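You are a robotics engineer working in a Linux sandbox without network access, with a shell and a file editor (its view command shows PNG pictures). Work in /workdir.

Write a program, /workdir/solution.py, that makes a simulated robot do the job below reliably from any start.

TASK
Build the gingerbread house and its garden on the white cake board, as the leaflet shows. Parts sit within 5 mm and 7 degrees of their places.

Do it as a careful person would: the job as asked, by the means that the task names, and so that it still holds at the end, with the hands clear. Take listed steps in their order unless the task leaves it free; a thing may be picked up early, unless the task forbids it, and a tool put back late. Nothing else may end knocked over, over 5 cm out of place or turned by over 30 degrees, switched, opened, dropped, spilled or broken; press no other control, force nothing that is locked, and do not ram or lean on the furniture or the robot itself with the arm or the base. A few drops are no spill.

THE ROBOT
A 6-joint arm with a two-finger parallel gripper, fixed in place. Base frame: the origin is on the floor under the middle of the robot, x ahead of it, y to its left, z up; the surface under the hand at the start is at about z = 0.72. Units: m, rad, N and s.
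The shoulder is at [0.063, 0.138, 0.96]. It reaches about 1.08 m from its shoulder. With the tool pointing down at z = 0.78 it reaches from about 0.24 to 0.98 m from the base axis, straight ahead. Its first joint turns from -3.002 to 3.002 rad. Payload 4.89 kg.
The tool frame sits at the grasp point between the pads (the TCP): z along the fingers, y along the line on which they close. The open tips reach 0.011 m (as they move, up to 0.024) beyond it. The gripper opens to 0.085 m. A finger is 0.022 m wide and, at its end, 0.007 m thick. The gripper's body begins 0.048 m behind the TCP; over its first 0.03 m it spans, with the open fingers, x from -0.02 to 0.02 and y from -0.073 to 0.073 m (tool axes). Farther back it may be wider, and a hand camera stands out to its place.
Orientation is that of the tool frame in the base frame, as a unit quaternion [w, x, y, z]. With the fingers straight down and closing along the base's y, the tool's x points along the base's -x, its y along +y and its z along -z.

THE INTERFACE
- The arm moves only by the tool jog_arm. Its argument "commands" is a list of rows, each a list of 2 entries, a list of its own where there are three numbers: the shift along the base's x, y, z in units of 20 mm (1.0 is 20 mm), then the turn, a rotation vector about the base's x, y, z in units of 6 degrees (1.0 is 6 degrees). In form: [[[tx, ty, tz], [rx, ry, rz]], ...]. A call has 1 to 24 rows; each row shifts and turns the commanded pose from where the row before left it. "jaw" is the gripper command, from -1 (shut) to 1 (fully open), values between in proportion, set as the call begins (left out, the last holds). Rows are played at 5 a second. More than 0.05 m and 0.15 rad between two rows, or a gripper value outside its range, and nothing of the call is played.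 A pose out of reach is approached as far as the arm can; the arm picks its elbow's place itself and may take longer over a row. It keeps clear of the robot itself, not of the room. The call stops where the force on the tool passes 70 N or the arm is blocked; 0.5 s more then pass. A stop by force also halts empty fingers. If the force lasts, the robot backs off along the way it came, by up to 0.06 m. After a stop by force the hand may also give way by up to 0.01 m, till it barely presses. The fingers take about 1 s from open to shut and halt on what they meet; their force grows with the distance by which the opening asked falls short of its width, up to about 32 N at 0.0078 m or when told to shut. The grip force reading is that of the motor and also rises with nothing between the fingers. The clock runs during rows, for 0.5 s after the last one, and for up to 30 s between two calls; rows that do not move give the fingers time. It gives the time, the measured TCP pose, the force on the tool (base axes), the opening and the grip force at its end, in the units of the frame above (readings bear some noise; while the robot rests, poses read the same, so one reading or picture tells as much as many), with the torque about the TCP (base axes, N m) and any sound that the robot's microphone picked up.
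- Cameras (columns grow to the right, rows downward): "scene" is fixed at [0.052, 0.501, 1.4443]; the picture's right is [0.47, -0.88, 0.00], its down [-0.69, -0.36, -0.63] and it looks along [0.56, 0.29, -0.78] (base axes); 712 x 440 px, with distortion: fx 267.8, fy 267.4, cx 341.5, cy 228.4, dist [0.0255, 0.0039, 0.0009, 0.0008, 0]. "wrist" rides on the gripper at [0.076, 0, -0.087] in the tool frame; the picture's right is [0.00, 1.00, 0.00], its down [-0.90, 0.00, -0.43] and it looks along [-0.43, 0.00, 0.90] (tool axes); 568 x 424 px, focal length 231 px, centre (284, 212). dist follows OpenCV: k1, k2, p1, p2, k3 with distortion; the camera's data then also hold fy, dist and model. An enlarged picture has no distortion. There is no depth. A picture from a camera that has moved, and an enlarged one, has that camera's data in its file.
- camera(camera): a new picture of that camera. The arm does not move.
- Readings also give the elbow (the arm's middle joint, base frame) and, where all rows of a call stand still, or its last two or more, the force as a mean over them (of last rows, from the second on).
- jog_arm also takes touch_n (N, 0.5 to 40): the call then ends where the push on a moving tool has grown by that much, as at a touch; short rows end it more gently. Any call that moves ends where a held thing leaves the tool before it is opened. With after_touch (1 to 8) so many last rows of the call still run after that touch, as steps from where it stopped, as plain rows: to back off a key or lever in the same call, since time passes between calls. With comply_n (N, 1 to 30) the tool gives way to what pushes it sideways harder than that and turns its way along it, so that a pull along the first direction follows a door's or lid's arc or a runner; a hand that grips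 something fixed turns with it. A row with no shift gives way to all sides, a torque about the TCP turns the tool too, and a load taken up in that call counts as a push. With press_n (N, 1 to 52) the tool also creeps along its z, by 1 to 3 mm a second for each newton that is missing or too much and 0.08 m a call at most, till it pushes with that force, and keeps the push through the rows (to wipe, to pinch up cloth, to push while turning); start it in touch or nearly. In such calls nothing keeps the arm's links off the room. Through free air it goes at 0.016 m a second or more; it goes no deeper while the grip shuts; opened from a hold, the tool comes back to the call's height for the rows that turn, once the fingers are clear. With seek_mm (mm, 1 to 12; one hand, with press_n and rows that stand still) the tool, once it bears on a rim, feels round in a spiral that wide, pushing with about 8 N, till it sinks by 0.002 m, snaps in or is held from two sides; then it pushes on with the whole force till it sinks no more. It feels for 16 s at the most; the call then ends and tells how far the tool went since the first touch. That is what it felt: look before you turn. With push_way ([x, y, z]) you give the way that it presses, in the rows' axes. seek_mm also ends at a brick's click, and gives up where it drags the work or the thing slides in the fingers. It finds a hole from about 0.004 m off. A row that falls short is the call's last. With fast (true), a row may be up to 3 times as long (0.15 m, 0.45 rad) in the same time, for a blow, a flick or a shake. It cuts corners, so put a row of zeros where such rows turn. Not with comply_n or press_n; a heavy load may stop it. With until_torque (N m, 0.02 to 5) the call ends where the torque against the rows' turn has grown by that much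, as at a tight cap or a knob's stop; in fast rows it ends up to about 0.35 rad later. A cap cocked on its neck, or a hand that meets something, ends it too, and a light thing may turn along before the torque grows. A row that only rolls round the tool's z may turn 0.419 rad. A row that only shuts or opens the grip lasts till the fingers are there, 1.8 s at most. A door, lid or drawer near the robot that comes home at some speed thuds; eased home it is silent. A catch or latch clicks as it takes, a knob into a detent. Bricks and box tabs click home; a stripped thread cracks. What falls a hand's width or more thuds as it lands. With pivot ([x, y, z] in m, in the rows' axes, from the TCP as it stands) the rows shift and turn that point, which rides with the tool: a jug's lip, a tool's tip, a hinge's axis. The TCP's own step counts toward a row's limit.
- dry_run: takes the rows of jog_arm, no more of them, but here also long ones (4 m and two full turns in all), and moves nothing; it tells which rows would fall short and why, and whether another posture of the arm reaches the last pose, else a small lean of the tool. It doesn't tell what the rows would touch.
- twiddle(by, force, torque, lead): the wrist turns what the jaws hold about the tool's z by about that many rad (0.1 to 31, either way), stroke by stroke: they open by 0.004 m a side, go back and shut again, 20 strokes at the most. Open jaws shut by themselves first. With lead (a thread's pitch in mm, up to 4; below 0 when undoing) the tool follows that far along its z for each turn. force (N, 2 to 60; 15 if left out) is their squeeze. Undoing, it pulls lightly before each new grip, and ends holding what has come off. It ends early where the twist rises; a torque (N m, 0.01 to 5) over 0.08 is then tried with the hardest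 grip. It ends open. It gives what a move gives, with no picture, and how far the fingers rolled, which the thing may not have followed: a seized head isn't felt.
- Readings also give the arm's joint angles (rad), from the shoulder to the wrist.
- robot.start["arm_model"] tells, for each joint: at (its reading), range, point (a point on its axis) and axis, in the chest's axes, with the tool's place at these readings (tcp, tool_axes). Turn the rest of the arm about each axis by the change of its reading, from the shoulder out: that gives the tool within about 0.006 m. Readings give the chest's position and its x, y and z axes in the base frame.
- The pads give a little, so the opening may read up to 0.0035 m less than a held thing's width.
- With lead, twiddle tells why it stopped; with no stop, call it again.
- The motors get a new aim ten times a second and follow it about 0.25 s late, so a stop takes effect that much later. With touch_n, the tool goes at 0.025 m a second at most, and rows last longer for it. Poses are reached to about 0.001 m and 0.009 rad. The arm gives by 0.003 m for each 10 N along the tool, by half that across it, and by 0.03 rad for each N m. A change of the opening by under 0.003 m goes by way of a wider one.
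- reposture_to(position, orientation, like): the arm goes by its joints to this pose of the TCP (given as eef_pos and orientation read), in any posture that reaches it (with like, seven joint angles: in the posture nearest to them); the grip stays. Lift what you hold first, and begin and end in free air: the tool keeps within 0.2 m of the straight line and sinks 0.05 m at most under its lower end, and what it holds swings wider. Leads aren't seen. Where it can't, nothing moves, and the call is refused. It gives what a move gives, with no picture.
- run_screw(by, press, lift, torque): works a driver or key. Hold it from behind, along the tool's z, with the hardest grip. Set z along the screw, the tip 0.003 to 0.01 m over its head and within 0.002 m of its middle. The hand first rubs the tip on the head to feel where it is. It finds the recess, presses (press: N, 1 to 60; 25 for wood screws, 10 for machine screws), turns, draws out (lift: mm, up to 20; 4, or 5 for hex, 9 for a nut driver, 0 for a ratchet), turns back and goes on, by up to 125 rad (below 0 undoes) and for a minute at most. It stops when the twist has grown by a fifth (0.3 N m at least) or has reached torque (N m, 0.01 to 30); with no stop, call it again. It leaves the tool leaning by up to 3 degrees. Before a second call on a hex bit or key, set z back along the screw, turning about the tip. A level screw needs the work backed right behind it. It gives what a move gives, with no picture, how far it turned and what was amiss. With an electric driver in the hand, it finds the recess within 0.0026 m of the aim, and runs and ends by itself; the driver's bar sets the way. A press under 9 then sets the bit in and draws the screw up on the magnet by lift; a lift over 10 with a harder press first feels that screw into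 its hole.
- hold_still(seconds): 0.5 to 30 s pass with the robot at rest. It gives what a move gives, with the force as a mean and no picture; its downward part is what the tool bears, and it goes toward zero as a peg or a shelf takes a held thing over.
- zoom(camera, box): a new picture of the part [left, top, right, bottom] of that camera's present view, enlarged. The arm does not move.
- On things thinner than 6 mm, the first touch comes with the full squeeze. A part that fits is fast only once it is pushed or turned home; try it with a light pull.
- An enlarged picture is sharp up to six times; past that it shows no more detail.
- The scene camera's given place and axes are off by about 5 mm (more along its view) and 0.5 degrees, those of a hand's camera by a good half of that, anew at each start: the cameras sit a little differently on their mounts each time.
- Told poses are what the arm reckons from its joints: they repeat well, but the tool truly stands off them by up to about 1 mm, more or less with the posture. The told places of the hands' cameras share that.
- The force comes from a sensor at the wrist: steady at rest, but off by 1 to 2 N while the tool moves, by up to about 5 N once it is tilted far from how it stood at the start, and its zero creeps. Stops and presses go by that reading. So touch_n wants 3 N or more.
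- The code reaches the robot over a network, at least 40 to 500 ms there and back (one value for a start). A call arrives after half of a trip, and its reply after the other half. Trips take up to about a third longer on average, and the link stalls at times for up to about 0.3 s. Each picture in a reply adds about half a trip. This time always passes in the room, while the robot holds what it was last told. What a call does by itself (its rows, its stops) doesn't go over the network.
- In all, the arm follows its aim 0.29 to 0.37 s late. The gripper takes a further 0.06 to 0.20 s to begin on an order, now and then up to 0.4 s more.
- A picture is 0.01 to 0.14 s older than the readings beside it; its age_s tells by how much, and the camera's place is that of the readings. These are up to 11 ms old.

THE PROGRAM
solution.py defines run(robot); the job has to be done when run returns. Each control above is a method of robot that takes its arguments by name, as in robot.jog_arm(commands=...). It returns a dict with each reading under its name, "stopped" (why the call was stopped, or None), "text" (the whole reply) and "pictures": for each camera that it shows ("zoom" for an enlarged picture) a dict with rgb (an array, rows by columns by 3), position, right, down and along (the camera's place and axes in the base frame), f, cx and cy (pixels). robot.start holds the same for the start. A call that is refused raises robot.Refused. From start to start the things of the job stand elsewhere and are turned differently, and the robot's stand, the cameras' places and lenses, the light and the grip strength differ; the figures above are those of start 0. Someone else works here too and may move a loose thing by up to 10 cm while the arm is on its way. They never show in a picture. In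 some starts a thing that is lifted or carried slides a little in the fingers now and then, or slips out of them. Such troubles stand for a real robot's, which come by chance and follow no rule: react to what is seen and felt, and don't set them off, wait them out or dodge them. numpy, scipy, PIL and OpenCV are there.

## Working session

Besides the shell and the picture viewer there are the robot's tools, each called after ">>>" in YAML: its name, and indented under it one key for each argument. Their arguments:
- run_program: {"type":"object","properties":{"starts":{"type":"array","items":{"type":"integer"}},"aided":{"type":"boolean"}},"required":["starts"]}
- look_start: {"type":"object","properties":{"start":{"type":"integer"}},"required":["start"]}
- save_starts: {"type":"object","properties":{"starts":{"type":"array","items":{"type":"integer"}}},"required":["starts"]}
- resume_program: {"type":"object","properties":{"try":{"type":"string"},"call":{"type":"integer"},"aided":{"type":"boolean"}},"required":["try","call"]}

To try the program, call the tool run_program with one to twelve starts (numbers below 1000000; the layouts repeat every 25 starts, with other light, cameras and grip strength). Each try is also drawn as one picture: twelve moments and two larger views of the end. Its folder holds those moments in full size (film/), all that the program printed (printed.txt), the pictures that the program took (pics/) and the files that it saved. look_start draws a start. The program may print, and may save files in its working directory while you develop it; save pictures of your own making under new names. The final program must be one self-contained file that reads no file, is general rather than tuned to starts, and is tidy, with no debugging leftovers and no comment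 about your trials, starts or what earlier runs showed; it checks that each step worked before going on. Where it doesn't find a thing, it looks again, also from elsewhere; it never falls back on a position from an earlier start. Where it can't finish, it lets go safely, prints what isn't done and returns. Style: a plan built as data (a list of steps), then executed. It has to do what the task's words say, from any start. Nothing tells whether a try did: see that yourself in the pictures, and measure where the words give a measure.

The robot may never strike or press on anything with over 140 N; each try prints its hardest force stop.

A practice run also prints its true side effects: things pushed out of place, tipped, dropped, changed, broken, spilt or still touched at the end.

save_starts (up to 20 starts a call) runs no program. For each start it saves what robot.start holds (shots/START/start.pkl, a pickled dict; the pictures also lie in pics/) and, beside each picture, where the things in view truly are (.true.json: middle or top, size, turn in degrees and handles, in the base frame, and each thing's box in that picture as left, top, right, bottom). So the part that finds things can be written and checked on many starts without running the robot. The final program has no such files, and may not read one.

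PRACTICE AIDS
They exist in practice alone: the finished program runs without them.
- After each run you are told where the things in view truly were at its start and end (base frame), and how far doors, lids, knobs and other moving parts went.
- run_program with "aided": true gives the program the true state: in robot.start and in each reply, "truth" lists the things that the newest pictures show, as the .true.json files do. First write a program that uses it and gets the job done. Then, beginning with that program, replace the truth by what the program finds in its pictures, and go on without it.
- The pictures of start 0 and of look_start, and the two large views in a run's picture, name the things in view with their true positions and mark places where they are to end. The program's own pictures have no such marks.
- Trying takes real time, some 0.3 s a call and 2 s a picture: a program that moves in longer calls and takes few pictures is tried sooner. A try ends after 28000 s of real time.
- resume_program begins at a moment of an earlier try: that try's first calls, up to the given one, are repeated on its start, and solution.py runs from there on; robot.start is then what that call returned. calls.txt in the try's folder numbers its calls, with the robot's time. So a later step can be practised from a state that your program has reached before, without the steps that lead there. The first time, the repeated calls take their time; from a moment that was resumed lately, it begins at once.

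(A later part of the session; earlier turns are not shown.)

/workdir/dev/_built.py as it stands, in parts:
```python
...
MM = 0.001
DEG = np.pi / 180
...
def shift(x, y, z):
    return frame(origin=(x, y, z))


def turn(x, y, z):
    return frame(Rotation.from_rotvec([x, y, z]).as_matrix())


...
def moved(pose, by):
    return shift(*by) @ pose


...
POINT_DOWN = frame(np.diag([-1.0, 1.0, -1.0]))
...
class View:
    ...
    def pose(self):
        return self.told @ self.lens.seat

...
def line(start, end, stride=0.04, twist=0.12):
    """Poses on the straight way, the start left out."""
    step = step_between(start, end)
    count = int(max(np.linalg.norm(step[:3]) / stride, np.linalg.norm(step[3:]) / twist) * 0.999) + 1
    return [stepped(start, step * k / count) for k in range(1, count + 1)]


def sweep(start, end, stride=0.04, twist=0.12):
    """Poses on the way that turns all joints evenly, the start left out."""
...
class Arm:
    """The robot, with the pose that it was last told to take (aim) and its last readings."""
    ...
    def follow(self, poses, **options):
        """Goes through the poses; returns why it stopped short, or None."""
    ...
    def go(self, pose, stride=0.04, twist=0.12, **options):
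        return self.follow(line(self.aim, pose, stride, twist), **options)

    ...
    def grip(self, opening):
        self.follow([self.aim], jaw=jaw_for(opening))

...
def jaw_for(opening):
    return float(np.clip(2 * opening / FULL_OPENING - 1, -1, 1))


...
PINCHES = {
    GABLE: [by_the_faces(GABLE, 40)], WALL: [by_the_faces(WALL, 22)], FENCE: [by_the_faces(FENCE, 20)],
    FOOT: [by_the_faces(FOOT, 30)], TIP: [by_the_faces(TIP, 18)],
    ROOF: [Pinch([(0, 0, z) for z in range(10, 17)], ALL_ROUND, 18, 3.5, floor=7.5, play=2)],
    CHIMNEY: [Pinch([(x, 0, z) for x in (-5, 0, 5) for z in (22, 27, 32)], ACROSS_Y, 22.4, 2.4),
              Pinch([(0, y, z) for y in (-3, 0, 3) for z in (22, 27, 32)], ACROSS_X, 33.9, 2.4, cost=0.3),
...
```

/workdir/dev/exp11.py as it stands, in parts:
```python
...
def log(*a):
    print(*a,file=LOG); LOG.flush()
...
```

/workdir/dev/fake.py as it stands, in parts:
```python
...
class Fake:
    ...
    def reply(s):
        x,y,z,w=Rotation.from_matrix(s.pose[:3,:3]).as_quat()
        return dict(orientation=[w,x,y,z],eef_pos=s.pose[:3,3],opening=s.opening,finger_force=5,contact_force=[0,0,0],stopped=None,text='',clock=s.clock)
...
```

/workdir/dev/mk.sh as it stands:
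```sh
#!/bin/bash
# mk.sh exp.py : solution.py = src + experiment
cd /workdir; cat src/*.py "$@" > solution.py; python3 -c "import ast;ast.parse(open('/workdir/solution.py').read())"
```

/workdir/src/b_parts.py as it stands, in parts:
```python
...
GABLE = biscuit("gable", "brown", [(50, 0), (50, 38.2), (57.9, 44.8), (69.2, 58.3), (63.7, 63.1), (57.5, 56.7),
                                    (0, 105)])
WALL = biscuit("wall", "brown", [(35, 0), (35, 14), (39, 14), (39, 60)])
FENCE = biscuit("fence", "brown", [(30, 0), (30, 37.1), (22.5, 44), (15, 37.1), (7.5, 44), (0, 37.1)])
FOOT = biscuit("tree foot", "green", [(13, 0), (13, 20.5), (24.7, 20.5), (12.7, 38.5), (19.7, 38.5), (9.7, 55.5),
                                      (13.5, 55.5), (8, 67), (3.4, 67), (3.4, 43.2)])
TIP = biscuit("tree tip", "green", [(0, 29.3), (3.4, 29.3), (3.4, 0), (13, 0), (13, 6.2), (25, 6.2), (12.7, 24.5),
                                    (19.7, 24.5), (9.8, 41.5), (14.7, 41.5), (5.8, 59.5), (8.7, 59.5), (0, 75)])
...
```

>>> run_program:
  starts: [250,300,325,350,400,475]

```text
start 250: the program ran to its end; ended at 550 s after 372 calls; force stops 0; side effects: gb gable0 broken; gb trunk0 broken; gb tip0 broken; picture: runs/020_start250/film.png
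truly, at the start (base frame, m): slotted cake board middle [0.48, 0.476, 0.729], turned -43.0 degrees; gingerbread gable middle [0.235, 0.709, 0.781], turned -45.0 degrees; gingerbread wall middle [0.172, 0.665, 0.759], turned -45.0 degrees; gingerbread roof middle [0.622, 0.259, 0.738], turned -45.0 degrees; gingerbread fence middle [0.13, 0.615, 0.751], turned -45.0 degrees; tree biscuit foot middle [0.333, 0.609, 0.762], turned -45.0 degrees; tree biscuit tip middle [0.672, 0.365, 0.766], turned -45.0 degrees; pink lollipop middle [0.837, 0.357, 0.727], turned -18.0 degrees; gingerbread gable middle [0.288, 0.762, 0.781], turned -45.0 degrees; gingerbread wall middle [0.257, 0.58, 0.759], turned -45.0 degrees; gingerbread roof middle [0.702, 0.18, 0.738], turned -45.0 degrees; gingerbread fence middle [0.208, 0.537, 0.751], turned -45.0 degrees; tree biscuit foot middle [0.387, 0.662, 0.762], turned -45.0 degrees; tree biscuit tip middle [0.73, 0.307, 0.766], turned -45.0 degrees; pink lollipop middle [0.812, 0.093, 0.727], turned -56.0 degrees; gingerbread chimney middle [0.879, 0.298, 0.741], turned 143.0 degrees
truly, at the end (base frame, m): slotted cake board middle [0.48, 0.476, 0.729], turned -43.0 degrees; gingerbread gable middle [-6.718, -5.303, -59.948], turned -45.0 degrees; gingerbread wall middle [0.172, 0.664, 0.759], turned -45.0 degrees; gingerbread roof middle [0.622, 0.259, 0.738], turned -45.0 degrees; gingerbread fence middle [0.13, 0.615, 0.751], turned -44.0 degrees; tree biscuit foot middle [-8.839, -3.182, -59.967], turned -45.0 degrees; tree biscuit tip middle [-9.546, -2.475, -59.962], turned -45.0 degrees; pink lollipop middle [0.837, 0.357, 0.727], turned -18.0 degrees; gingerbread gable middle [0.287, 0.761, 0.781], turned -45.0 degrees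; gingerbread wall middle [0.257, 0.58, 0.759], turned -45.0 degrees; gingerbread roof middle [0.702, 0.18, 0.738], turned -45.0 degrees; gingerbread fence middle [0.207, 0.537, 0.751], turned -45.0 degrees; tree biscuit foot middle [0.387, 0.662, 0.762], turned -45.0 degrees; tree biscuit tip middle [0.73, 0.306, 0.766], turned -45.0 degrees; pink lollipop middle [0.812, 0.093, 0.727], turned -56.0 degrees; gingerbread chimney middle [0.879, 0.298, 0.741], turned 143.0 degrees

start 300: the program ran to its end; ended at 393 s after 272 calls; force stops 0; side effects: gb wall0 broken; gb tip0 broken; gb wall1 broken; gb trunk1 broken; gb tip1 broken; gb fence1 broken; picture: runs/020_start300/film.png
truly, at the start (base frame, m): slotted cake board middle [0.48, 0.476, 0.729], turned -43.0 degrees; gingerbread gable middle [0.235, 0.709, 0.781], turned -45.0 degrees; gingerbread wall middle [0.172, 0.665, 0.759], turned -45.0 degrees; gingerbread roof middle [0.622, 0.259, 0.738], turned -45.0 degrees; gingerbread fence middle [0.13, 0.615, 0.751], turned -45.0 degrees; tree biscuit foot middle [0.333, 0.609, 0.762], turned -45.0 degrees; tree biscuit tip middle [0.672, 0.365, 0.766], turned -45.0 degrees; pink lollipop middle [0.837, 0.357, 0.727], turned -18.0 degrees; gingerbread gable middle [0.288, 0.762, 0.781], turned -45.0 degrees; gingerbread wall middle [0.257, 0.58, 0.759], turned -45.0 degrees; gingerbread roof middle [0.702, 0.18, 0.738], turned -45.0 degrees; gingerbread fence middle [0.208, 0.537, 0.751], turned -45.0 degrees; tree biscuit foot middle [0.387, 0.662, 0.762], turned -45.0 degrees; tree biscuit tip middle [0.73, 0.307, 0.766], turned -45.0 degrees; pink lollipop middle [0.812, 0.093, 0.727], turned -56.0 degrees; gingerbread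 chimney middle [0.879, 0.298, 0.741], turned 143.0 degrees
truly, at the end (base frame, m): slotted cake board middle [0.48, 0.476, 0.729], turned -43.0 degrees; gingerbread gable middle [0.235, 0.709, 0.781], turned -45.0 degrees; gingerbread wall middle [0.173, 0.665, 0.759], turned -45.0 degrees; gingerbread fence middle [0.13, 0.615, 0.751], turned -46.0 degrees; tree biscuit foot middle [0.333, 0.61, 0.762], turned -45.0 degrees; gingerbread gable middle [0.288, 0.762, 0.781], turned -45.0 degrees; gingerbread wall middle [0.257, 0.58, 0.759], turned -45.0 degrees; gingerbread fence middle [0.207, 0.537, 0.751], turned -45.0 degrees; tree biscuit foot middle [-13.789, 1.768, -59.967], turned -45.0 degrees; cream biscuit board middle [0.246, 0.654, 0.729], turned -45.0 degrees

start 325: the program ran to its end; ended at 480 s after 304 calls; force stops 0; side effects: gb wall0 broken; gb fence0 broken; gb wall1 broken; gb tip1 broken; gb fence1 broken; picture: runs/020_start325/film.png
truly, at the start (base frame, m): slotted cake board middle [0.48, 0.476, 0.729], turned -43.0 degrees; gingerbread gable middle [0.235, 0.709, 0.781], turned -45.0 degrees; gingerbread wall middle [0.172, 0.665, 0.759], turned -45.0 degrees; gingerbread roof middle [0.622, 0.259, 0.738], turned -45.0 degrees; gingerbread fence middle [0.13, 0.615, 0.751], turned -45.0 degrees; tree biscuit foot middle [0.333, 0.609, 0.762], turned -45.0 degrees; tree biscuit tip middle [0.672, 0.365, 0.766], turned -45.0 degrees; pink lollipop middle [0.837, 0.357, 0.727], turned -18.0 degrees; gingerbread gable middle [0.288, 0.762, 0.781], turned -45.0 degrees; gingerbread wall middle [0.257, 0.58, 0.759], turned -45.0 degrees; gingerbread roof middle [0.702, 0.18, 0.738], turned -45.0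 degrees; gingerbread fence middle [0.208, 0.537, 0.751], turned -45.0 degrees; tree biscuit foot middle [0.387, 0.662, 0.762], turned -45.0 degrees; tree biscuit tip middle [0.73, 0.307, 0.766], turned -45.0 degrees; pink lollipop middle [0.812, 0.093, 0.727], turned -56.0 degrees; gingerbread chimney middle [0.879, 0.298, 0.741], turned 143.0 degrees
truly, at the end (base frame, m): slotted cake board middle [0.48, 0.476, 0.729], turned -43.0 degrees; gingerbread gable middle [0.235, 0.709, 0.781], turned -45.0 degrees; gingerbread wall middle [-7.425, -4.596, -59.97], turned -45.0 degrees; gingerbread roof middle [0.622, 0.259, 0.738], turned -45.0 degrees; gingerbread fence middle [0.13, 0.615, 0.751], turned -45.0 degrees; tree biscuit foot middle [0.333, 0.61, 0.762], turned -45.0 degrees; tree biscuit tip middle [0.672, 0.365, 0.766], turned -44.0 degrees; pink lollipop middle [0.837, 0.357, 0.727], turned -18.0 degrees; gingerbread gable middle [0.288, 0.762, 0.781], turned -45.0 degrees; gingerbread wall middle [-12.374, 0.354, -59.97], turned -45.0 degrees; gingerbread roof middle [0.702, 0.18, 0.738], turned -45.0 degrees; gingerbread fence middle [0.208, 0.538, 0.751], turned -45.0 degrees; tree biscuit foot middle [0.387, 0.663, 0.763], turned -43.0 degrees; tree biscuit tip middle [-14.496, 2.475, -59.962], turned -45.0 degrees; pink lollipop middle [0.812, 0.093, 0.727], turned -56.0 degrees; gingerbread chimney middle [0.879, 0.298, 0.741], turned 143.0 degrees

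start 350: the program ran to its end; ended at 617 s after 404 calls; force stops 0; side effects: gb wall1 broken; picture: runs/020_start350/film.png
truly, at the start (base frame, m): slotted cake board middle [0.48, 0.476, 0.729], turned -43.0 degrees; gingerbread gable middle [0.235, 0.709, 0.781], turned -45.0 degrees; gingerbread wall middle [0.172, 0.665, 0.759], turned -45.0 degrees; gingerbread roof middle [0.622, 0.259, 0.738], turned -45.0 degrees; gingerbread fence middle [0.13, 0.615, 0.751], turned -45.0 degrees; tree biscuit foot middle [0.333, 0.609, 0.762], turned -45.0 degrees; tree biscuit tip middle [0.672, 0.365, 0.766], turned -45.0 degrees; pink lollipop middle [0.837, 0.357, 0.727], turned -18.0 degrees; gingerbread gable middle [0.288, 0.762, 0.781], turned -45.0 degrees; gingerbread wall middle [0.257, 0.58, 0.759], turned -45.0 degrees; gingerbread roof middle [0.702, 0.18, 0.738], turned -45.0 degrees; gingerbread fence middle [0.208, 0.537, 0.751], turned -45.0 degrees; tree biscuit foot middle [0.387, 0.662, 0.762], turned -45.0 degrees; tree biscuit tip middle [0.73, 0.307, 0.766], turned -45.0 degrees; pink lollipop middle [0.812, 0.093, 0.727], turned -56.0 degrees; gingerbread chimney middle [0.879, 0.298, 0.741], turned 143.0 degrees
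truly, at the end (base frame, m): slotted cake board middle [0.48, 0.476, 0.729], turned -43.0 degrees; gingerbread gable middle [0.234, 0.708, 0.781], turned -45.0 degrees; gingerbread wall middle [0.172, 0.665, 0.759], turned -45.0 degrees; gingerbread roof middle [0.622, 0.259, 0.738], turned -45.0 degrees; gingerbread fence middle [0.13, 0.615, 0.751], turned -45.0 degrees; tree biscuit foot middle [0.334, 0.609, 0.762], turned -45.0 degrees; tree biscuit tip middle [0.672, 0.365, 0.766], turned -45.0 degrees; pink lollipop middle [0.837, 0.357, 0.727], turned -18.0 degrees; gingerbread gable middle [0.288, 0.762, 0.781], turned -45.0 degrees; gingerbread wall middle [-12.374, 0.354, -59.97], turned -45.0 degrees; gingerbread roof middle [0.702, 0.18, 0.738], turned -45.0 degrees; gingerbread fence middle [0.207, 0.537, 0.751], turned -46.0 degrees; tree biscuit foot middle [0.386, 0.662, 0.763], turned -45.0 degrees; tree biscuit tip middle [0.73, 0.307, 0.766], turned -45.0 degrees; pink lollipop middle [0.812, 0.093, 0.727], turned -56.0 degrees; gingerbread chimney middle [0.879, 0.298, 0.741], turned 143.0 degrees

start 400: the program ran to its end; ended at 640 s after 368 calls; force stops 0; side effects: gb tip0 broken; gb fence0 broken; gb gable1 broken; gb wall1 broken; gb fence1 broken; picture: runs/020_start400/film.png
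truly, at the start (base frame, m): slotted cake board middle [0.48, 0.476, 0.729], turned -43.0 degrees; gingerbread gable middle [0.235, 0.709, 0.781], turned -45.0 degrees; gingerbread wall middle [0.172, 0.665, 0.759], turned -45.0 degrees; gingerbread roof middle [0.622, 0.259, 0.738], turned -45.0 degrees; gingerbread fence middle [0.13, 0.615, 0.751], turned -45.0 degrees; tree biscuit foot middle [0.333, 0.609, 0.762], turned -45.0 degrees; tree biscuit tip middle [0.672, 0.365, 0.766], turned -45.0 degrees; pink lollipop middle [0.837, 0.357, 0.727], turned -18.0 degrees; gingerbread gable middle [0.288, 0.762, 0.781], turned -45.0 degrees; gingerbread wall middle [0.257, 0.58, 0.759], turned -45.0 degrees; gingerbread roof middle [0.702, 0.18, 0.738], turned -45.0 degrees; gingerbread fence middle [0.208, 0.537, 0.751], turned -45.0 degrees; tree biscuit foot middle [0.387, 0.662, 0.762], turned -45.0 degrees; tree biscuit tip middle [0.73, 0.307, 0.766], turned -45.0 degrees; pink lollipop middle [0.812, 0.093, 0.727], turned -56.0 degrees; gingerbread chimney middle [0.879, 0.298, 0.741], turned 143.0 degrees
truly, at the end (base frame, m): slotted cake board middle [0.48, 0.476, 0.729], turned -43.0 degrees; gingerbread gable middle [0.234, 0.708, 0.781], turned -45.0 degrees; gingerbread wall middle [0.172, 0.664, 0.759], turned -45.0 degrees; gingerbread roof middle [0.622, 0.259, 0.738], turned -45.0 degrees; gingerbread fence middle [0.129, 0.615, 0.751], turned -45.0 degrees; tree biscuit foot middle [0.333, 0.609, 0.762], turned -45.0 degrees; tree biscuit tip middle [-9.546, -2.475, -59.962], turned -45.0 degrees; pink lollipop middle [0.837, 0.357, 0.727], turned -18.0 degrees; gingerbread gable middle [-11.667, -0.353, -59.948], turned -45.0 degrees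; gingerbread wall middle [-12.374, 0.354, -59.97], turned -45.0 degrees; gingerbread roof middle [0.702, 0.18, 0.738], turned -45.0 degrees; gingerbread fence middle [0.207, 0.537, 0.751], turned -45.0 degrees; tree biscuit foot middle [0.386, 0.662, 0.762], turned -47.0 degrees; tree biscuit tip middle [0.73, 0.307, 0.766], turned -45.0 degrees; gingerbread chimney middle [0.879, 0.298, 0.741], turned 143.0 degrees; red gumdrop middle [0.959, 0.139, 0.73], turned -47.0 degrees

start 475: the program ran to its end; ended at 600 s after 381 calls; force stops 0; side effects: gb wall1 broken; picture: runs/020_start475/film.png
truly, at the start (base frame, m): slotted cake board middle [0.48, 0.476, 0.729], turned -43.0 degrees; gingerbread gable middle [0.235, 0.709, 0.781], turned -45.0 degrees; gingerbread wall middle [0.172, 0.665, 0.759], turned -45.0 degrees; gingerbread roof middle [0.622, 0.259, 0.738], turned -45.0 degrees; gingerbread fence middle [0.13, 0.615, 0.751], turned -45.0 degrees; tree biscuit foot middle [0.333, 0.609, 0.762], turned -45.0 degrees; tree biscuit tip middle [0.672, 0.365, 0.766], turned -45.0 degrees; pink lollipop middle [0.837, 0.357, 0.727], turned -18.0 degrees; gingerbread gable middle [0.288, 0.762, 0.781], turned -45.0 degrees; gingerbread wall middle [0.257, 0.58, 0.759], turned -45.0 degrees; gingerbread roof middle [0.702, 0.18, 0.738], turned -45.0 degrees; gingerbread fence middle [0.208, 0.537, 0.751], turned -45.0 degrees; tree biscuit foot middle [0.387, 0.662, 0.762], turned -45.0 degrees; tree biscuit tip middle [0.73, 0.307, 0.766], turned -45.0 degrees; pink lollipop middle [0.812, 0.093, 0.727], turned -56.0 degrees; gingerbread chimney middle [0.879, 0.298, 0.741], turned 143.0 degrees
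truly, at the end (base frame, m): slotted cake board middle [0.48, 0.476, 0.729], turned -43.0 degrees; gingerbread gable middle [0.234, 0.708, 0.781], turned -45.0 degrees; gingerbread wall middle [0.173, 0.664, 0.759], turned -45.0 degrees; gingerbread roof middle [0.622, 0.259, 0.738], turned -45.0 degrees; gingerbread fence middle [0.129, 0.615, 0.751], turned -45.0 degrees; tree biscuit foot middle [0.332, 0.609, 0.762], turned -45.0 degrees; tree biscuit tip middle [0.672, 0.365, 0.766], turned -46.0 degrees; pink lollipop middle [0.837, 0.357, 0.727], turned -18.0 degrees; gingerbread gable middle [0.287, 0.761, 0.781], turned -45.0 degrees; gingerbread wall middle [-12.374, 0.354, -59.97], turned -45.0 degrees; gingerbread roof middle [0.702, 0.18, 0.738], turned -45.0 degrees; gingerbread fence middle [0.207, 0.537, 0.751], turned -45.0 degrees; tree biscuit foot middle [0.387, 0.662, 0.763], turned -45.0 degrees; tree biscuit tip middle [0.73, 0.307, 0.766], turned -45.0 degrees; pink lollipop middle [0.812, 0.093, 0.727], turned -56.0 degrees; gingerbread chimney middle [0.879, 0.298, 0.741], turned 143.0 degrees
```

```bash
cd /workdir && python3 - <<'E'
import numpy as np,glob,collections
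C=collections.defaultdict(lambda:[0,0]); G=collections.defaultdict(list)
for d in sorted(glob.glob('/workdir/runs/020_*')):
    L=[l.split() for l in open(d+'/log.txt')]; print(d[-8:],L[0]); L=[l for l in L if l[0][0]!='#']; p=np.median([float(l[3]) for l in L])
    for i,l in enumerate(L):
        C[l[1]][0]+=int(l[4]); C[l[1]][1]+=1
        if l[4]=='1': print('   ',' '.join(l),'| prev',L[i-1][1] if not l[1].startswith('first') else '')
        else: G[l[1]].append((float(l[3])/p,abs(float(l[10]))))
print(dict(C))
for k,a in G.items(): a=np.array(a); print(k,np.percentile(a[:,0],[0,10,50,90,100]).round(2),'Fy',np.percentile(a[:,1],[50,90,100]).round(1))
E
```

```text
start250 ['#max', '28.5']
    tree_tip seq 6.00 34.6 1 1.10 0.0 0.0 0.0 Fy -0.3 dy -0.00 | prev side
    tree_foot seq 6.70 35.3 1 1.30 0.0 0.0 0.0 Fy -0.1 dy 0.00 | prev yaw
    gable seq 4.70 33.2 1 1.10 0.0 0.0 0.0 Fy -0.4 dy 0.21 | prev tilt
start300 ['#max', '35.3']
    tree_tip seq 8.80 25.3 1 1.90 0.0 0.0 0.0 Fy 0.1 dy -0.07 | prev seq
    tree_tip seq 7.50 43.2 1 1.10 0.0 0.0 0.0 Fy 0.1 dy 0.07 | prev side
    tree_foot first_closing 8.00 22.0 1 1.90 0.0 0.0 0.0 Fy -0.0 dy -0.14 | prev 
    wall seq 6.00 42.5 1 1.60 0.0 0.0 0.0 Fy -0.1 dy 0.78 | prev side
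    wall seq 6.00 42.7 1 1.60 0.0 0.0 0.0 Fy -0.0 dy 0.49 | prev tilt
    fence seq 6.00 42.9 1 1.30 0.0 0.0 0.0 Fy -0.1 dy 0.28 | prev side
start325 ['#max', '34.7']
    tree_tip seq 8.80 24.9 1 1.90 0.0 0.0 0.0 Fy 0.0 dy -0.14 | prev first_closing
    wall seq 2.80 0.1 1 1.60 0.0 0.0 0.0 Fy 0.0 dy -0.14 | prev away
    wall seq 4.90 0.0 1 1.60 0.0 0.0 0.0 Fy -0.1 dy -0.35 | prev away
    fence first_opening 5.90 43.6 1 1.20 0.0 0.0 0.0 Fy 0.0 dy 0.07 | prev 
    fence first_closing 5.90 43.8 1 1.20 0.0 0.0 0.0 Fy 0.0 dy -0.07 | prev 
start350 ['#max', '25.7']
    wall seq 4.10 0.0 1 1.60 0.0 0.0 0.0 Fy -0.2 dy 1.13 | prev tilt
start400 ['#max', '18.5']
    tree_tip seq 6.00 22.5 1 1.70 0.0 0.0 0.0 Fy 0.1 dy -0.00 | prev away
    gable seq 4.80 21.6 1 1.70 0.0 0.0 0.0 Fy 0.0 dy 0.28 | prev yaw
    wall seq 4.10 0.1 1 1.70 0.0 0.0 0.0 Fy 0.1 dy 0.14 | prev away
    fence seq 6.00 23.6 1 1.70 0.0 0.0 0.0 Fy -0.3 dy -0.21 | prev tilt
    fence seq 6.00 23.3 1 1.70 0.0 0.0 0.0 Fy -0.2 dy -0.28 | prev away
start475 ['#max', '29.8']
    wall first_closing 5.00 0.0 1 1.60 0.0 0.0 0.0 Fy 0.1 dy 0.14 | prev 
{'first_closing': [3, 33], 'seq': [17, 105], 'yaw': [0, 93], 'side': [0, 96], 'away': [0, 96], 'tilt': [0, 96], 'first_opening': [1, 27]}
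first_closing [0.84 0.94 1.   1.09 1.18] Fy [0.1 0.3 0.5]
seq [0.49 0.78 0.97 1.1  5.07] Fy [0.1 0.3 0.5]
yaw [0.87 0.93 1.   1.07 1.22] Fy [0.2 0.6 1.3]
side [0.78 0.94 1.   1.06 1.31] Fy [0.4 1.3 1.8]
away [0.76 0.94 0.99 1.07 1.11] Fy [0.1 0.4 0.8]
tilt [0.89 0.94 1.   1.06 1.22] Fy [0.4 1.  2. ]
first_opening [0.84 0.95 1.   1.06 1.16] Fy [0.2 0.3 0.4]
```

```bash
cd /workdir && cat > dev/exp12.py <<'E'


LOG=open('log.txt','w')
def log(*a):
    print(*a,file=LOG); LOG.flush()
import time
def run(robot):
    t0=time.time(); arm=Arm(robot); rng=np.random.default_rng(1)
    def hop(pose,z):
        a=moved(arm.aim,(0,0,max(0,z-arm.aim[2,3]))); b=moved(pose,(0,0,max(0,z-pose[2,3])))
        arm.follow(line(arm.aim,a)+sweep(a,b)+line(b,pose))
    def last(mode):
        mm=rng.uniform(4.3,4.7); c=arm.reply['clock']; b=arm.opening
        arm.grip(mm*MM); a=arm.opening; f=arm.squeeze; dt=arm.reply['clock']-c
        arm.follow([arm.aim]*2)
        log(mode,'%.2f %.2f %.2f %.1f %.2f %.2f %.1f'%(b*1e3,mm,a*1e3,f,dt,arm.opening*1e3,arm.squeeze))
    arm.grip(0); log('#max',arm.squeeze); arm.grip(0.03)
    S={'0-14':(0,14),'4.5-14':(4.5,14),'20-14':(20,14),'seq':(20,14),'85-14':(85,14),'85':(85,),'30':(30,),'8-14':(20,8,14)}
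    for rep in range(12):
        for mode in rng.permutation(list(S)):
            for mm in S[mode]: arm.grip(mm*MM)
            if mode=='seq': arm.follow([arm.aim@shift(0,0.2*MM*(-1)**rep,0)],jaw=jaw_for(rng.uniform(11.3,14.5)*MM))
            last(mode)
    P=((FOOT,.387,.6622),(FOOT,.3336,.6088),(WALL,.1728,.6648),(WALL,.2574,.5796)); owed=0
    for sh,x,y in P:
        pin=PINCHES[sh][0]; g=shift(x,y,.7285)@turn(0,0,-45*DEG)@shift(0,0,pin.spots[:,2].min()+0.003+0.0244)@POINT_DOWN
        hop(moved(g,(0,0,.04)),0.92); owed+=4
        while owed:
            owed-=1
            arm.grip(14*MM); arm.go(g,0.02); arm.grip(4.5*MM)
            if 'heard' in arm.reply['text']: arm.grip(0.02); break
            arm.grip(14*MM); arm.go(moved(g,(0,0,.04)),0.02); last('hold-14')
    hop(moved(g,(0,0,.1)),0.92); log('#end','real',time.time()-t0,'sim',arm.reply['clock'])
E
dev/mk.sh dev/exp12.py
```

```text
(no output)
```

>>> run_program:
  starts: [250,300,400]

```text
start 250: the program ran to its end; ended at 649 s after 500 calls; force stops 0; side effects: gb trunk1 broken; picture: runs/021_start250/film.png
truly, at the start (base frame, m): slotted cake board middle [0.48, 0.476, 0.729], turned -43.0 degrees; gingerbread gable middle [0.235, 0.709, 0.781], turned -45.0 degrees; gingerbread wall middle [0.172, 0.665, 0.759], turned -45.0 degrees; gingerbread roof middle [0.622, 0.259, 0.738], turned -45.0 degrees; gingerbread fence middle [0.13, 0.615, 0.751], turned -45.0 degrees; tree biscuit foot middle [0.333, 0.609, 0.762], turned -45.0 degrees; tree biscuit tip middle [0.672, 0.365, 0.766], turned -45.0 degrees; pink lollipop middle [0.837, 0.357, 0.727], turned -18.0 degrees; gingerbread gable middle [0.288, 0.762, 0.781], turned -45.0 degrees; gingerbread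 wall middle [0.257, 0.58, 0.759], turned -45.0 degrees; gingerbread roof middle [0.702, 0.18, 0.738], turned -45.0 degrees; gingerbread fence middle [0.208, 0.537, 0.751], turned -45.0 degrees; tree biscuit foot middle [0.387, 0.662, 0.762], turned -45.0 degrees; tree biscuit tip middle [0.73, 0.307, 0.766], turned -45.0 degrees; pink lollipop middle [0.812, 0.093, 0.727], turned -56.0 degrees; gingerbread chimney middle [0.879, 0.298, 0.741], turned 143.0 degrees
truly, at the end (base frame, m): slotted cake board middle [0.48, 0.476, 0.729], turned -43.0 degrees; gingerbread gable middle [0.235, 0.709, 0.781], turned -45.0 degrees; gingerbread wall middle [0.172, 0.665, 0.759], turned -45.0 degrees; gingerbread roof middle [0.622, 0.259, 0.738], turned -45.0 degrees; gingerbread fence middle [0.13, 0.615, 0.751], turned -45.0 degrees; tree biscuit foot middle [0.333, 0.609, 0.762], turned -45.0 degrees; tree biscuit tip middle [0.672, 0.365, 0.766], turned -45.0 degrees; pink lollipop middle [0.837, 0.357, 0.727], turned -18.0 degrees; gingerbread gable middle [0.288, 0.762, 0.781], turned -45.0 degrees; gingerbread wall middle [0.257, 0.58, 0.759], turned -45.0 degrees; gingerbread roof middle [0.702, 0.18, 0.738], turned -45.0 degrees; gingerbread fence middle [0.208, 0.537, 0.751], turned -45.0 degrees; tree biscuit foot middle [-13.788, 1.768, -59.967], turned -45.0 degrees; tree biscuit tip middle [0.73, 0.307, 0.766], turned -45.0 degrees; pink lollipop middle [0.812, 0.093, 0.727], turned -56.0 degrees; gingerbread chimney middle [0.879, 0.298, 0.741], turned 143.0 degrees

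start 300: the program ran to its end; ended at 635 s after 503 calls; force stops 0; side effects: none; picture: runs/021_start300/film.png
truly, at the start (base frame, m): slotted cake board middle [0.48, 0.476, 0.729], turned -43.0 degrees; gingerbread gable middle [0.235, 0.709, 0.781], turned -45.0 degrees; gingerbread wall middle [0.172, 0.665, 0.759], turned -45.0 degrees; gingerbread roof middle [0.622, 0.259, 0.738], turned -45.0 degrees; gingerbread fence middle [0.13, 0.615, 0.751], turned -45.0 degrees; tree biscuit foot middle [0.333, 0.609, 0.762], turned -45.0 degrees; tree biscuit tip middle [0.672, 0.365, 0.766], turned -45.0 degrees; pink lollipop middle [0.837, 0.357, 0.727], turned -18.0 degrees; gingerbread gable middle [0.288, 0.762, 0.781], turned -45.0 degrees; gingerbread wall middle [0.257, 0.58, 0.759], turned -45.0 degrees; gingerbread roof middle [0.702, 0.18, 0.738], turned -45.0 degrees; gingerbread fence middle [0.208, 0.537, 0.751], turned -45.0 degrees; tree biscuit foot middle [0.387, 0.662, 0.762], turned -45.0 degrees; tree biscuit tip middle [0.73, 0.307, 0.766], turned -45.0 degrees; pink lollipop middle [0.812, 0.093, 0.727], turned -56.0 degrees; gingerbread chimney middle [0.879, 0.298, 0.741], turned 143.0 degrees
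truly, at the end (base frame, m): slotted cake board middle [0.48, 0.476, 0.729], turned -43.0 degrees; gingerbread gable middle [0.235, 0.709, 0.781], turned -45.0 degrees; gingerbread wall middle [0.172, 0.665, 0.759], turned -45.0 degrees; gingerbread roof middle [0.622, 0.259, 0.738], turned -45.0 degrees; gingerbread fence middle [0.13, 0.615, 0.751], turned -45.0 degrees; tree biscuit foot middle [0.333, 0.609, 0.762], turned -45.0 degrees; gingerbread gable middle [0.288, 0.762, 0.781], turned -45.0 degrees; gingerbread wall middle [0.257, 0.58, 0.759], turned -45.0 degrees; gingerbread roof middle [0.702, 0.18, 0.738], turned -45.0 degrees; gingerbread fence middle [0.208, 0.537, 0.751], turned -45.0 degrees; tree biscuit foot middle [0.387, 0.662, 0.763], turned -45.0 degrees; pink lollipop middle [0.812, 0.093, 0.727], turned -56.0 degrees; yellow gumdrop middle [0.736, 0.051, 0.73], turned -40.0 degrees; purple gumdrop middle [0.771, 0.002, 0.73], turned 3.0 degrees; cream biscuit board middle [0.247, 0.654, 0.729], turned -45.0 degrees; leaflet middle [0.605, 0.723, 0.853], turned -45.0 degrees

start 400: the program ran to its end; ended at 769 s after 503 calls; force stops 0; side effects: none; picture: runs/021_start400/film.png
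truly, at the start (base frame, m): slotted cake board middle [0.48, 0.476, 0.729], turned -43.0 degrees; gingerbread gable middle [0.235, 0.709, 0.781], turned -45.0 degrees; gingerbread wall middle [0.172, 0.665, 0.759], turned -45.0 degrees; gingerbread roof middle [0.622, 0.259, 0.738], turned -45.0 degrees; gingerbread fence middle [0.13, 0.615, 0.751], turned -45.0 degrees; tree biscuit foot middle [0.333, 0.609, 0.762], turned -45.0 degrees; tree biscuit tip middle [0.672, 0.365, 0.766], turned -45.0 degrees; pink lollipop middle [0.837, 0.357, 0.727], turned -18.0 degrees; gingerbread gable middle [0.288, 0.762, 0.781], turned -45.0 degrees; gingerbread wall middle [0.257, 0.58, 0.759], turned -45.0 degrees; gingerbread roof middle [0.702, 0.18, 0.738], turned -45.0 degrees; gingerbread fence middle [0.208, 0.537, 0.751], turned -45.0 degrees; tree biscuit foot middle [0.387, 0.662, 0.762], turned -45.0 degrees; tree biscuit tip middle [0.73, 0.307, 0.766], turned -45.0 degrees; pink lollipop middle [0.812, 0.093, 0.727], turned -56.0 degrees; gingerbread chimney middle [0.879, 0.298, 0.741], turned 143.0 degrees
truly, at the end (base frame, m): slotted cake board middle [0.48, 0.476, 0.729], turned -43.0 degrees; gingerbread gable middle [0.235, 0.709, 0.781], turned -45.0 degrees; gingerbread wall middle [0.172, 0.665, 0.759], turned -45.0 degrees; gingerbread fence middle [0.13, 0.615, 0.751], turned -45.0 degrees; tree biscuit foot middle [0.333, 0.609, 0.762], turned -45.0 degrees; gingerbread gable middle [0.288, 0.761, 0.781], turned -45.0 degrees; gingerbread wall middle [0.257, 0.58, 0.759], turned -45.0 degrees; gingerbread fence middle [0.207, 0.537, 0.751], turned -45.0 degrees; tree biscuit foot middle [0.387, 0.662, 0.763], turned -45.0 degrees;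 cream biscuit board middle [0.247, 0.654, 0.729], turned -45.0 degrees; leaflet middle [0.605, 0.723, 0.853], turned -45.0 degrees
```

```bash
cd /workdir && python3 - <<'E'
import numpy as np,glob,collections
for d in sorted(glob.glob('/workdir/runs/021_*')):
    G=collections.defaultdict(list)
    L=[l.split() for l in open(d+'/log.txt')]; print(d[-8:],L[0]); L=[l for l in L if l[0][0]!='#']
    for l in L: G[l[0]].append([float(x) for x in l[1:]])
    for k,a in sorted(G.items()):
        a=np.array(a); e=a[:,2]-a[:,1]; print('  %-8s pre %.1f  err %+.2f sd %.2f later %+.2f dt %.2f F %.1f '%(k,a[:,0].mean(),e.mean(),e.std(),(a[:,5]-a[:,2]).mean(),np.median(a[:,4]),a[:,3].mean()),np.sort(e).round(1).tolist())
E
```

```text
start250 ['#max', '28.5']
  0-14     pre 14.0  err -0.46 sd 0.11 later +0.00 dt 1.20 F 0.0  [-0.6, -0.6, -0.6, -0.5, -0.5, -0.4, -0.4, -0.4, -0.4, -0.3, -0.3, -0.3]
  20-14    pre 14.1  err +0.15 sd 0.56 later +0.00 dt 1.25 F 0.0  [-1.0, -0.4, -0.4, 0.1, 0.1, 0.1, 0.1, 0.2, 0.2, 0.8, 1.0, 1.0]
  30       pre 29.8  err -0.36 sd 0.70 later +0.00 dt 1.30 F 0.0  [-1.2, -1.0, -0.9, -0.9, -0.6, -0.6, -0.6, -0.5, -0.5, 0.7, 0.7, 1.0]
  4.5-14   pre 13.9  err -0.47 sd 0.66 later +0.00 dt 1.20 F 0.1  [-1.2, -1.1, -1.1, -1.0, -1.0, -0.9, -0.5, -0.5, 0.2, 0.2, 0.3, 0.8]
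  8-14     pre 14.1  err -0.48 sd 0.41 later +0.00 dt 1.30 F 0.1  [-1.0, -1.0, -0.9, -0.8, -0.8, -0.6, -0.6, -0.1, -0.1, 0.0, 0.0, 0.1]
  85       pre 85.1  err +0.14 sd 0.46 later +0.00 dt 1.95 F 0.0  [-0.8, -0.6, 0.0, 0.1, 0.1, 0.1, 0.1, 0.2, 0.3, 0.7, 0.7, 0.8]
  85-14    pre 14.1  err -0.08 sd 0.55 later +0.00 dt 1.15 F 0.0  [-1.0, -0.6, -0.6, -0.5, -0.4, -0.4, 0.1, 0.1, 0.3, 0.4, 0.8, 0.8]
  hold-14  pre 14.0  err -0.53 sd 0.10 later +0.00 dt 1.10 F 0.1  [-0.7, -0.7, -0.7, -0.6, -0.6, -0.6, -0.5, -0.5, -0.5, -0.5, -0.5, -0.5, -0.4, -0.4, -0.4]
  seq      pre 13.3  err -0.66 sd 0.42 later +0.00 dt 1.10 F 0.0  [-1.2, -1.2, -1.1, -1.0, -0.8, -0.7, -0.7, -0.6, -0.4, -0.3, 0.1, 0.1]
start300 ['#max', '35.3']
  0-14     pre 14.0  err -0.46 sd 0.11 later +0.00 dt 1.10 F 0.1  [-0.6, -0.6, -0.6, -0.5, -0.5, -0.4, -0.4, -0.4, -0.4, -0.3, -0.3, -0.3]
  20-14    pre 14.0  err +0.03 sd 0.59 later +0.00 dt 1.10 F 0.0  [-0.9, -0.6, -0.6, -0.5, -0.4, 0.0, 0.2, 0.3, 0.4, 0.8, 0.8, 0.9]
  30       pre 30.0  err -0.05 sd 0.56 later +0.00 dt 1.30 F 0.0  [-0.9, -0.6, -0.6, -0.5, -0.4, -0.2, -0.1, -0.0, 0.2, 0.7, 0.8, 0.9]
  4.5-14   pre 14.0  err -0.02 sd 0.58 later +0.00 dt 1.10 F 0.1  [-0.7, -0.6, -0.5, -0.5, -0.5, -0.4, 0.0, 0.1, 0.2, 0.8, 0.8, 1.0]
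  8-14     pre 14.2  err -0.18 sd 0.39 later +0.00 dt 1.10 F 0.1  [-0.7, -0.6, -0.6, -0.5, -0.5, -0.3, -0.1, 0.0, 0.1, 0.1, 0.2, 0.7]
  85       pre 85.2  err -0.22 sd 0.53 later +0.00 dt 1.90 F 0.1  [-1.0, -0.9, -0.6, -0.6, -0.5, -0.3, -0.1, -0.1, -0.1, 0.1, 0.7, 0.8]
  85-14    pre 13.9  err -0.27 sd 0.66 later +0.00 dt 1.30 F 0.1  [-1.0, -1.0, -1.0, -0.9, -0.6, -0.6, -0.4, 0.2, 0.3, 0.4, 0.7, 0.7]
  hold-14  pre 14.0  err -0.52 sd 0.11 later +0.00 dt 1.10 F 0.1  [-0.7, -0.7, -0.7, -0.6, -0.6, -0.6, -0.5, -0.5, -0.5, -0.5, -0.5, -0.5, -0.4, -0.4, -0.4, -0.3]
  seq      pre 13.2  err -0.08 sd 0.54 later +0.00 dt 1.15 F 0.1  [-0.8, -0.7, -0.7, -0.5, -0.4, -0.1, -0.1, 0.2, 0.2, 0.6, 0.6, 0.9]
start400 ['#max', '18.5']
  0-14     pre 13.9  err -0.36 sd 0.11 later +0.00 dt 1.40 F 0.1  [-0.5, -0.5, -0.5, -0.5, -0.4, -0.3, -0.3, -0.3, -0.3, -0.2, -0.2, -0.2]
  20-14    pre 13.9  err +0.20 sd 0.58 later +0.00 dt 1.40 F 0.1  [-0.8, -0.5, -0.3, -0.3, -0.1, 0.1, 0.3, 0.7, 0.8, 0.8, 0.8, 0.9]
  30       pre 30.0  err -0.39 sd 0.38 later +0.00 dt 1.60 F 0.1  [-1.0, -0.9, -0.9, -0.5, -0.5, -0.4, -0.3, -0.3, -0.3, -0.1, 0.2, 0.2]
  4.5-14   pre 14.0  err -0.30 sd 0.34 later +0.00 dt 1.40 F 0.1  [-0.9, -0.8, -0.7, -0.4, -0.4, -0.2, -0.2, -0.1, -0.0, -0.0, 0.1, 0.1]
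  8-14     pre 14.1  err -0.20 sd 0.25 later +0.00 dt 1.40 F 0.1  [-0.5, -0.5, -0.5, -0.4, -0.3, -0.2, -0.2, -0.2, -0.1, -0.1, 0.1, 0.4]
  85       pre 85.1  err -0.05 sd 0.37 later +0.00 dt 2.30 F 0.1  [-0.7, -0.4, -0.3, -0.2, -0.2, -0.2, -0.2, 0.2, 0.2, 0.3, 0.3, 0.7]
  85-14    pre 14.0  err +0.17 sd 0.61 later +0.00 dt 1.40 F 0.0  [-1.0, -0.9, -0.2, -0.1, -0.1, 0.4, 0.4, 0.5, 0.7, 0.7, 0.8, 0.9]
  hold-14  pre 13.9  err -0.42 sd 0.11 later +0.00 dt 1.40 F 0.0  [-0.6, -0.6, -0.6, -0.5, -0.5, -0.5, -0.5, -0.4, -0.4, -0.4, -0.4, -0.4, -0.3, -0.3, -0.3, -0.2]
  seq      pre 13.2  err -0.42 sd 0.54 later +0.00 dt 1.40 F 0.1  [-1.1, -1.0, -1.0, -0.7, -0.6, -0.6, -0.3, -0.3, -0.2, -0.1, 0.5, 0.6]
```

```bash
cd /workdir && python3 - <<'E'
import numpy as np,glob,collections
for d in sorted(glob.glob('/workdir/runs/021_*'))[:2]:
    L=[l.split() for l in open(d+'/log.txt') if l[0]!='#']; print(d[-8:])
    print(' '.join('%s:%s>%.2f=%.1f'%(l[0],l[1][:-1],float(l[2]),float(l[3])) for l in L[:56]))
    print(sorted(collections.Counter(l[3] for l in L).items()))
for d in sorted(glob.glob('/workdir/runs/019_*'))[:2]:
    L=[l.split() for l in open(d+'/log.txt') if l[0]!='#' ]; L=[l for l in L if l[-1]!='0']
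    G=collections.defaultdict(list)
    for l in L: G[float(l[2])].append(float(l[1]))
    print(d[-8:],' '.join('%.1f:[%.1f-%.1f]%d'%(k,min(v),max(v),len(v)) for k,v in sorted(G.items())))
E
```

```text
start250
85:85.3>4.47=4.7 0-14:14.0>4.63=4.0 4.5-14:14.0>4.46=4.0 85-14:13.5>4.52=5.3 20-14:14.5>4.31=4.5 30:30.5>4.60=5.3 seq:13.2>4.43=4.5 8-14:14.5>4.62=4.5 0-14:14.0>4.38=4.0 20-14:14.0>4.40=4.0 8-14:14.0>4.60=4.0 4.5-14:14.0>4.41=3.5 seq:12.7>4.69=3.5 30:29.5>4.68=3.5 85-14:14.5>4.59=4.7 85:84.8>4.52=5.3 85-14:14.5>4.35=4.7 0-14:14.0>4.55=4.0 85:84.8>4.61=5.3 20-14:14.5>4.55=4.7 seq:14.0>4.32=4.0 30:30.0>4.51=4.0 8-14:14.0>4.48=4.5 4.5-14:14.5>4.32=4.5 seq:12.5>4.64=4.7 30:29.5>4.50=5.5 85-14:14.5>4.50=5.3 85:84.8>4.60=5.3 20-14:14.5>4.36=4.5 0-14:14.0>4.63=4.0 8-14:14.0>4.57=4.0 4.5-14:14.0>4.61=3.5 seq:13.5>4.65=3.5 20-14:13.5>4.49=5.5 4.5-14:14.5>4.41=4.7 8-14:14.0>4.30=3.5 85-14:14.0>4.56=4.0 30:30.0>4.59=4.0 85:84.8>4.63=4.7 0-14:14.0>4.41=4.0 85-14:14.0>4.49=4.0 8-14:14.5>4.66=4.7 20-14:14.0>4.47=3.5 30:29.5>4.54=3.5 0-14:14.0>4.31=4.0 seq:14.0>4.67=4.0 85:85.3>4.63=4.7 4.5-14:13.5>4.65=5.5 85:85.3>4.33=3.5 20-14:14.5>4.63=4.7 85-14:14.0>4.37=4.0 4.5-14:14.0>4.45=4.0 0-14:14.0>4.43=4.0 seq:14.0>4.37=4.0 30:30.0>4.46=4.0 8-14:14.0>4.30=3.5
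[('3.20', 2), ('3.50', 21), ('4.00', 49), ('4.50', 9), ('4.70', 18), ('5.30', 8), ('5.50', 4)]
start300
85:85.3>4.47=5.3 0-14:14.0>4.63=4.0 4.5-14:14.0>4.46=4.0 85-14:13.5>4.52=3.5 20-14:14.5>4.31=4.7 30:29.5>4.60=5.3 seq:12.5>4.43=5.3 8-14:13.5>4.62=5.3 0-14:14.0>4.38=4.0 20-14:14.0>4.40=4.0 8-14:14.0>4.60=4.0 4.5-14:14.0>4.41=4.0 seq:12.5>4.69=5.3 30:30.0>4.68=4.5 85-14:13.5>4.59=5.3 85:84.8>4.52=4.0 85-14:14.5>4.35=4.7 0-14:14.0>4.55=4.0 85:84.8>4.61=4.5 20-14:13.5>4.55=5.3 seq:14.5>4.32=4.5 30:30.5>4.51=5.3 8-14:14.5>4.48=4.5 4.5-14:13.5>4.32=5.3 seq:12.0>4.64=4.5 30:30.5>4.50=4.7 85-14:14.0>4.50=3.5 85:85.3>4.60=4.5 20-14:14.5>4.36=4.7 0-14:14.0>4.63=4.0 8-14:14.0>4.57=4.0 4.5-14:14.0>4.61=4.0 seq:14.0>4.65=4.0 20-14:14.0>4.49=4.5 4.5-14:14.5>4.41=4.5 8-14:14.5>4.30=4.5 85-14:13.5>4.56=5.3 30:30.0>4.59=4.5 85:85.3>4.63=4.7 0-14:14.0>4.41=4.0 85-14:13.5>4.49=3.5 8-14:14.0>4.66=4.0 20-14:14.0>4.47=4.0 30:30.5>4.54=4.5 0-14:14.0>4.31=4.0 seq:14.0>4.67=4.0 85:85.3>4.63=4.5 4.5-14:14.5>4.65=4.7 85:85.3>4.33=4.0 20-14:14.0>4.63=4.0 85-14:13.5>4.37=3.5 4.5-14:13.5>4.45=5.3 0-14:14.0>4.43=4.0 seq:14.0>4.37=4.0 30:30.0>4.46=4.0 8-14:14.0>4.30=4.0
[('3.50', 9), ('4.00', 59), ('4.50', 17), ('4.70', 10), ('5.30', 16), ('5.50', 1)]
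start250 10.0:[9.3-10.4]38 10.7:[10.4-11.3]23 12.0:[11.5-12.4]38 12.7:[12.5-13.5]27 14.0:[13.5-14.4]31 14.7:[14.5-15.4]28 16.0:[15.4-16.4]37 16.8:[16.4-16.9]21
start275 10.1:[9.3-10.4]35 10.9:[10.5-11.4]36 12.0:[11.5-12.4]42 12.9:[12.5-13.4]27 14.0:[13.5-14.4]32 14.8:[14.4-15.4]40 16.0:[15.4-16.4]38 16.8:[16.5-17.0]20
```

```bash
cd /workdir && cat > dev/exp13.py <<'E'


LOG=open('log.txt','w')
def log(*a):
    print(*a,file=LOG); LOG.flush()
import time
def run(robot):
    t0=time.time(); arm=Arm(robot); rng=np.random.default_rng(int(robot.start['pictures']['wrist']['rgb'].sum()))
    def hop(pose,z):
        a=moved(arm.aim,(0,0,max(0,z-arm.aim[2,3]))); b=moved(pose,(0,0,max(0,z-pose[2,3])))
        arm.follow(line(arm.aim,a)+sweep(a,b)+line(b,pose))
    arm.grip(0); log('#max',arm.squeeze); arm.grip(0.03)
    P=((TIP,.7302,.3062),(TIP,.6718,.364),(FOOT,.387,.6622),(FOOT,.3336,.6088),(GABLE,.288,.762),(GABLE,.235,.7084),(WALL,.1728,.6648),(WALL,.2574,.5796),(FENCE,.208,.5365),(FENCE,.1303,.6146))
    for sh,x,y in P:
        pin=PINCHES[sh][0]; g=shift(x,y,.7285)@turn(0,0,-45*DEG)@shift(0,0,pin.spots[:,2].min()-0.0026+0.0244)@POINT_DOWN
        full=(sh.high-pin.spots[:,2].min()+0.0026); top=moved(g,(0,0,full+0.008))
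        hop(moved(g,(0,0,.06)),0.92)
        for rep in range(9):
            arm.grip(rng.choice([0.085,0.03,0.0173])); arm.grip(0); pre=rng.choice([12,14]); arm.grip(pre*MM); b=arm.opening
            arm.go(g@shift(0,rng.normal()*0.6*MM,0)@turn(0,0,rng.normal()*0.8*DEG),0.02); c=arm.reply['clock']
            mm=rng.uniform(4.4,4.7); arm.grip(mm*MM); X='heard' in arm.reply['text']
            log(sh.name.replace(' ','_'),'%d %.1f %.2f %.2f %.1f %d %.2f %d'%(pre,b*1e3,mm,arm.opening*1e3,arm.squeeze,X,arm.reply['clock']-c,rep))
            arm.grip(0.014); arm.go(top,0.02)
            if X: break
    for nm,x,y,z,yaw,op,asks in (('knob',.622,.259,.7614,-45,30,(16.5,15.5,14.7,14.2)),('gum',.736,.051,.748,-45,28,(16.5,15.5,14.7,14.2)),('chim',.879,.298,.7614,-37,34,(20.7,20.2,19.5,18.7))):
        g=shift(x,y,z)@turn(0,0,yaw*DEG)@POINT_DOWN; top=moved(g,(0,0,0.035)); hop(top,0.92)
        for mm in asks:
            arm.grip(0); arm.grip(op*MM); arm.go(g,0.02); arm.grip(mm*MM); X='heard' in arm.reply['text']
            log('#',nm,mm,'%.1f %.1f'%(arm.opening*1e3,arm.squeeze),'X' if X else ''); arm.grip(op*MM); arm.go(top,0.02)
    log('#end','real',time.time()-t0,'sim',arm.reply['clock'])
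E
dev/mk.sh dev/exp13.py
```

```text
(no output)
```

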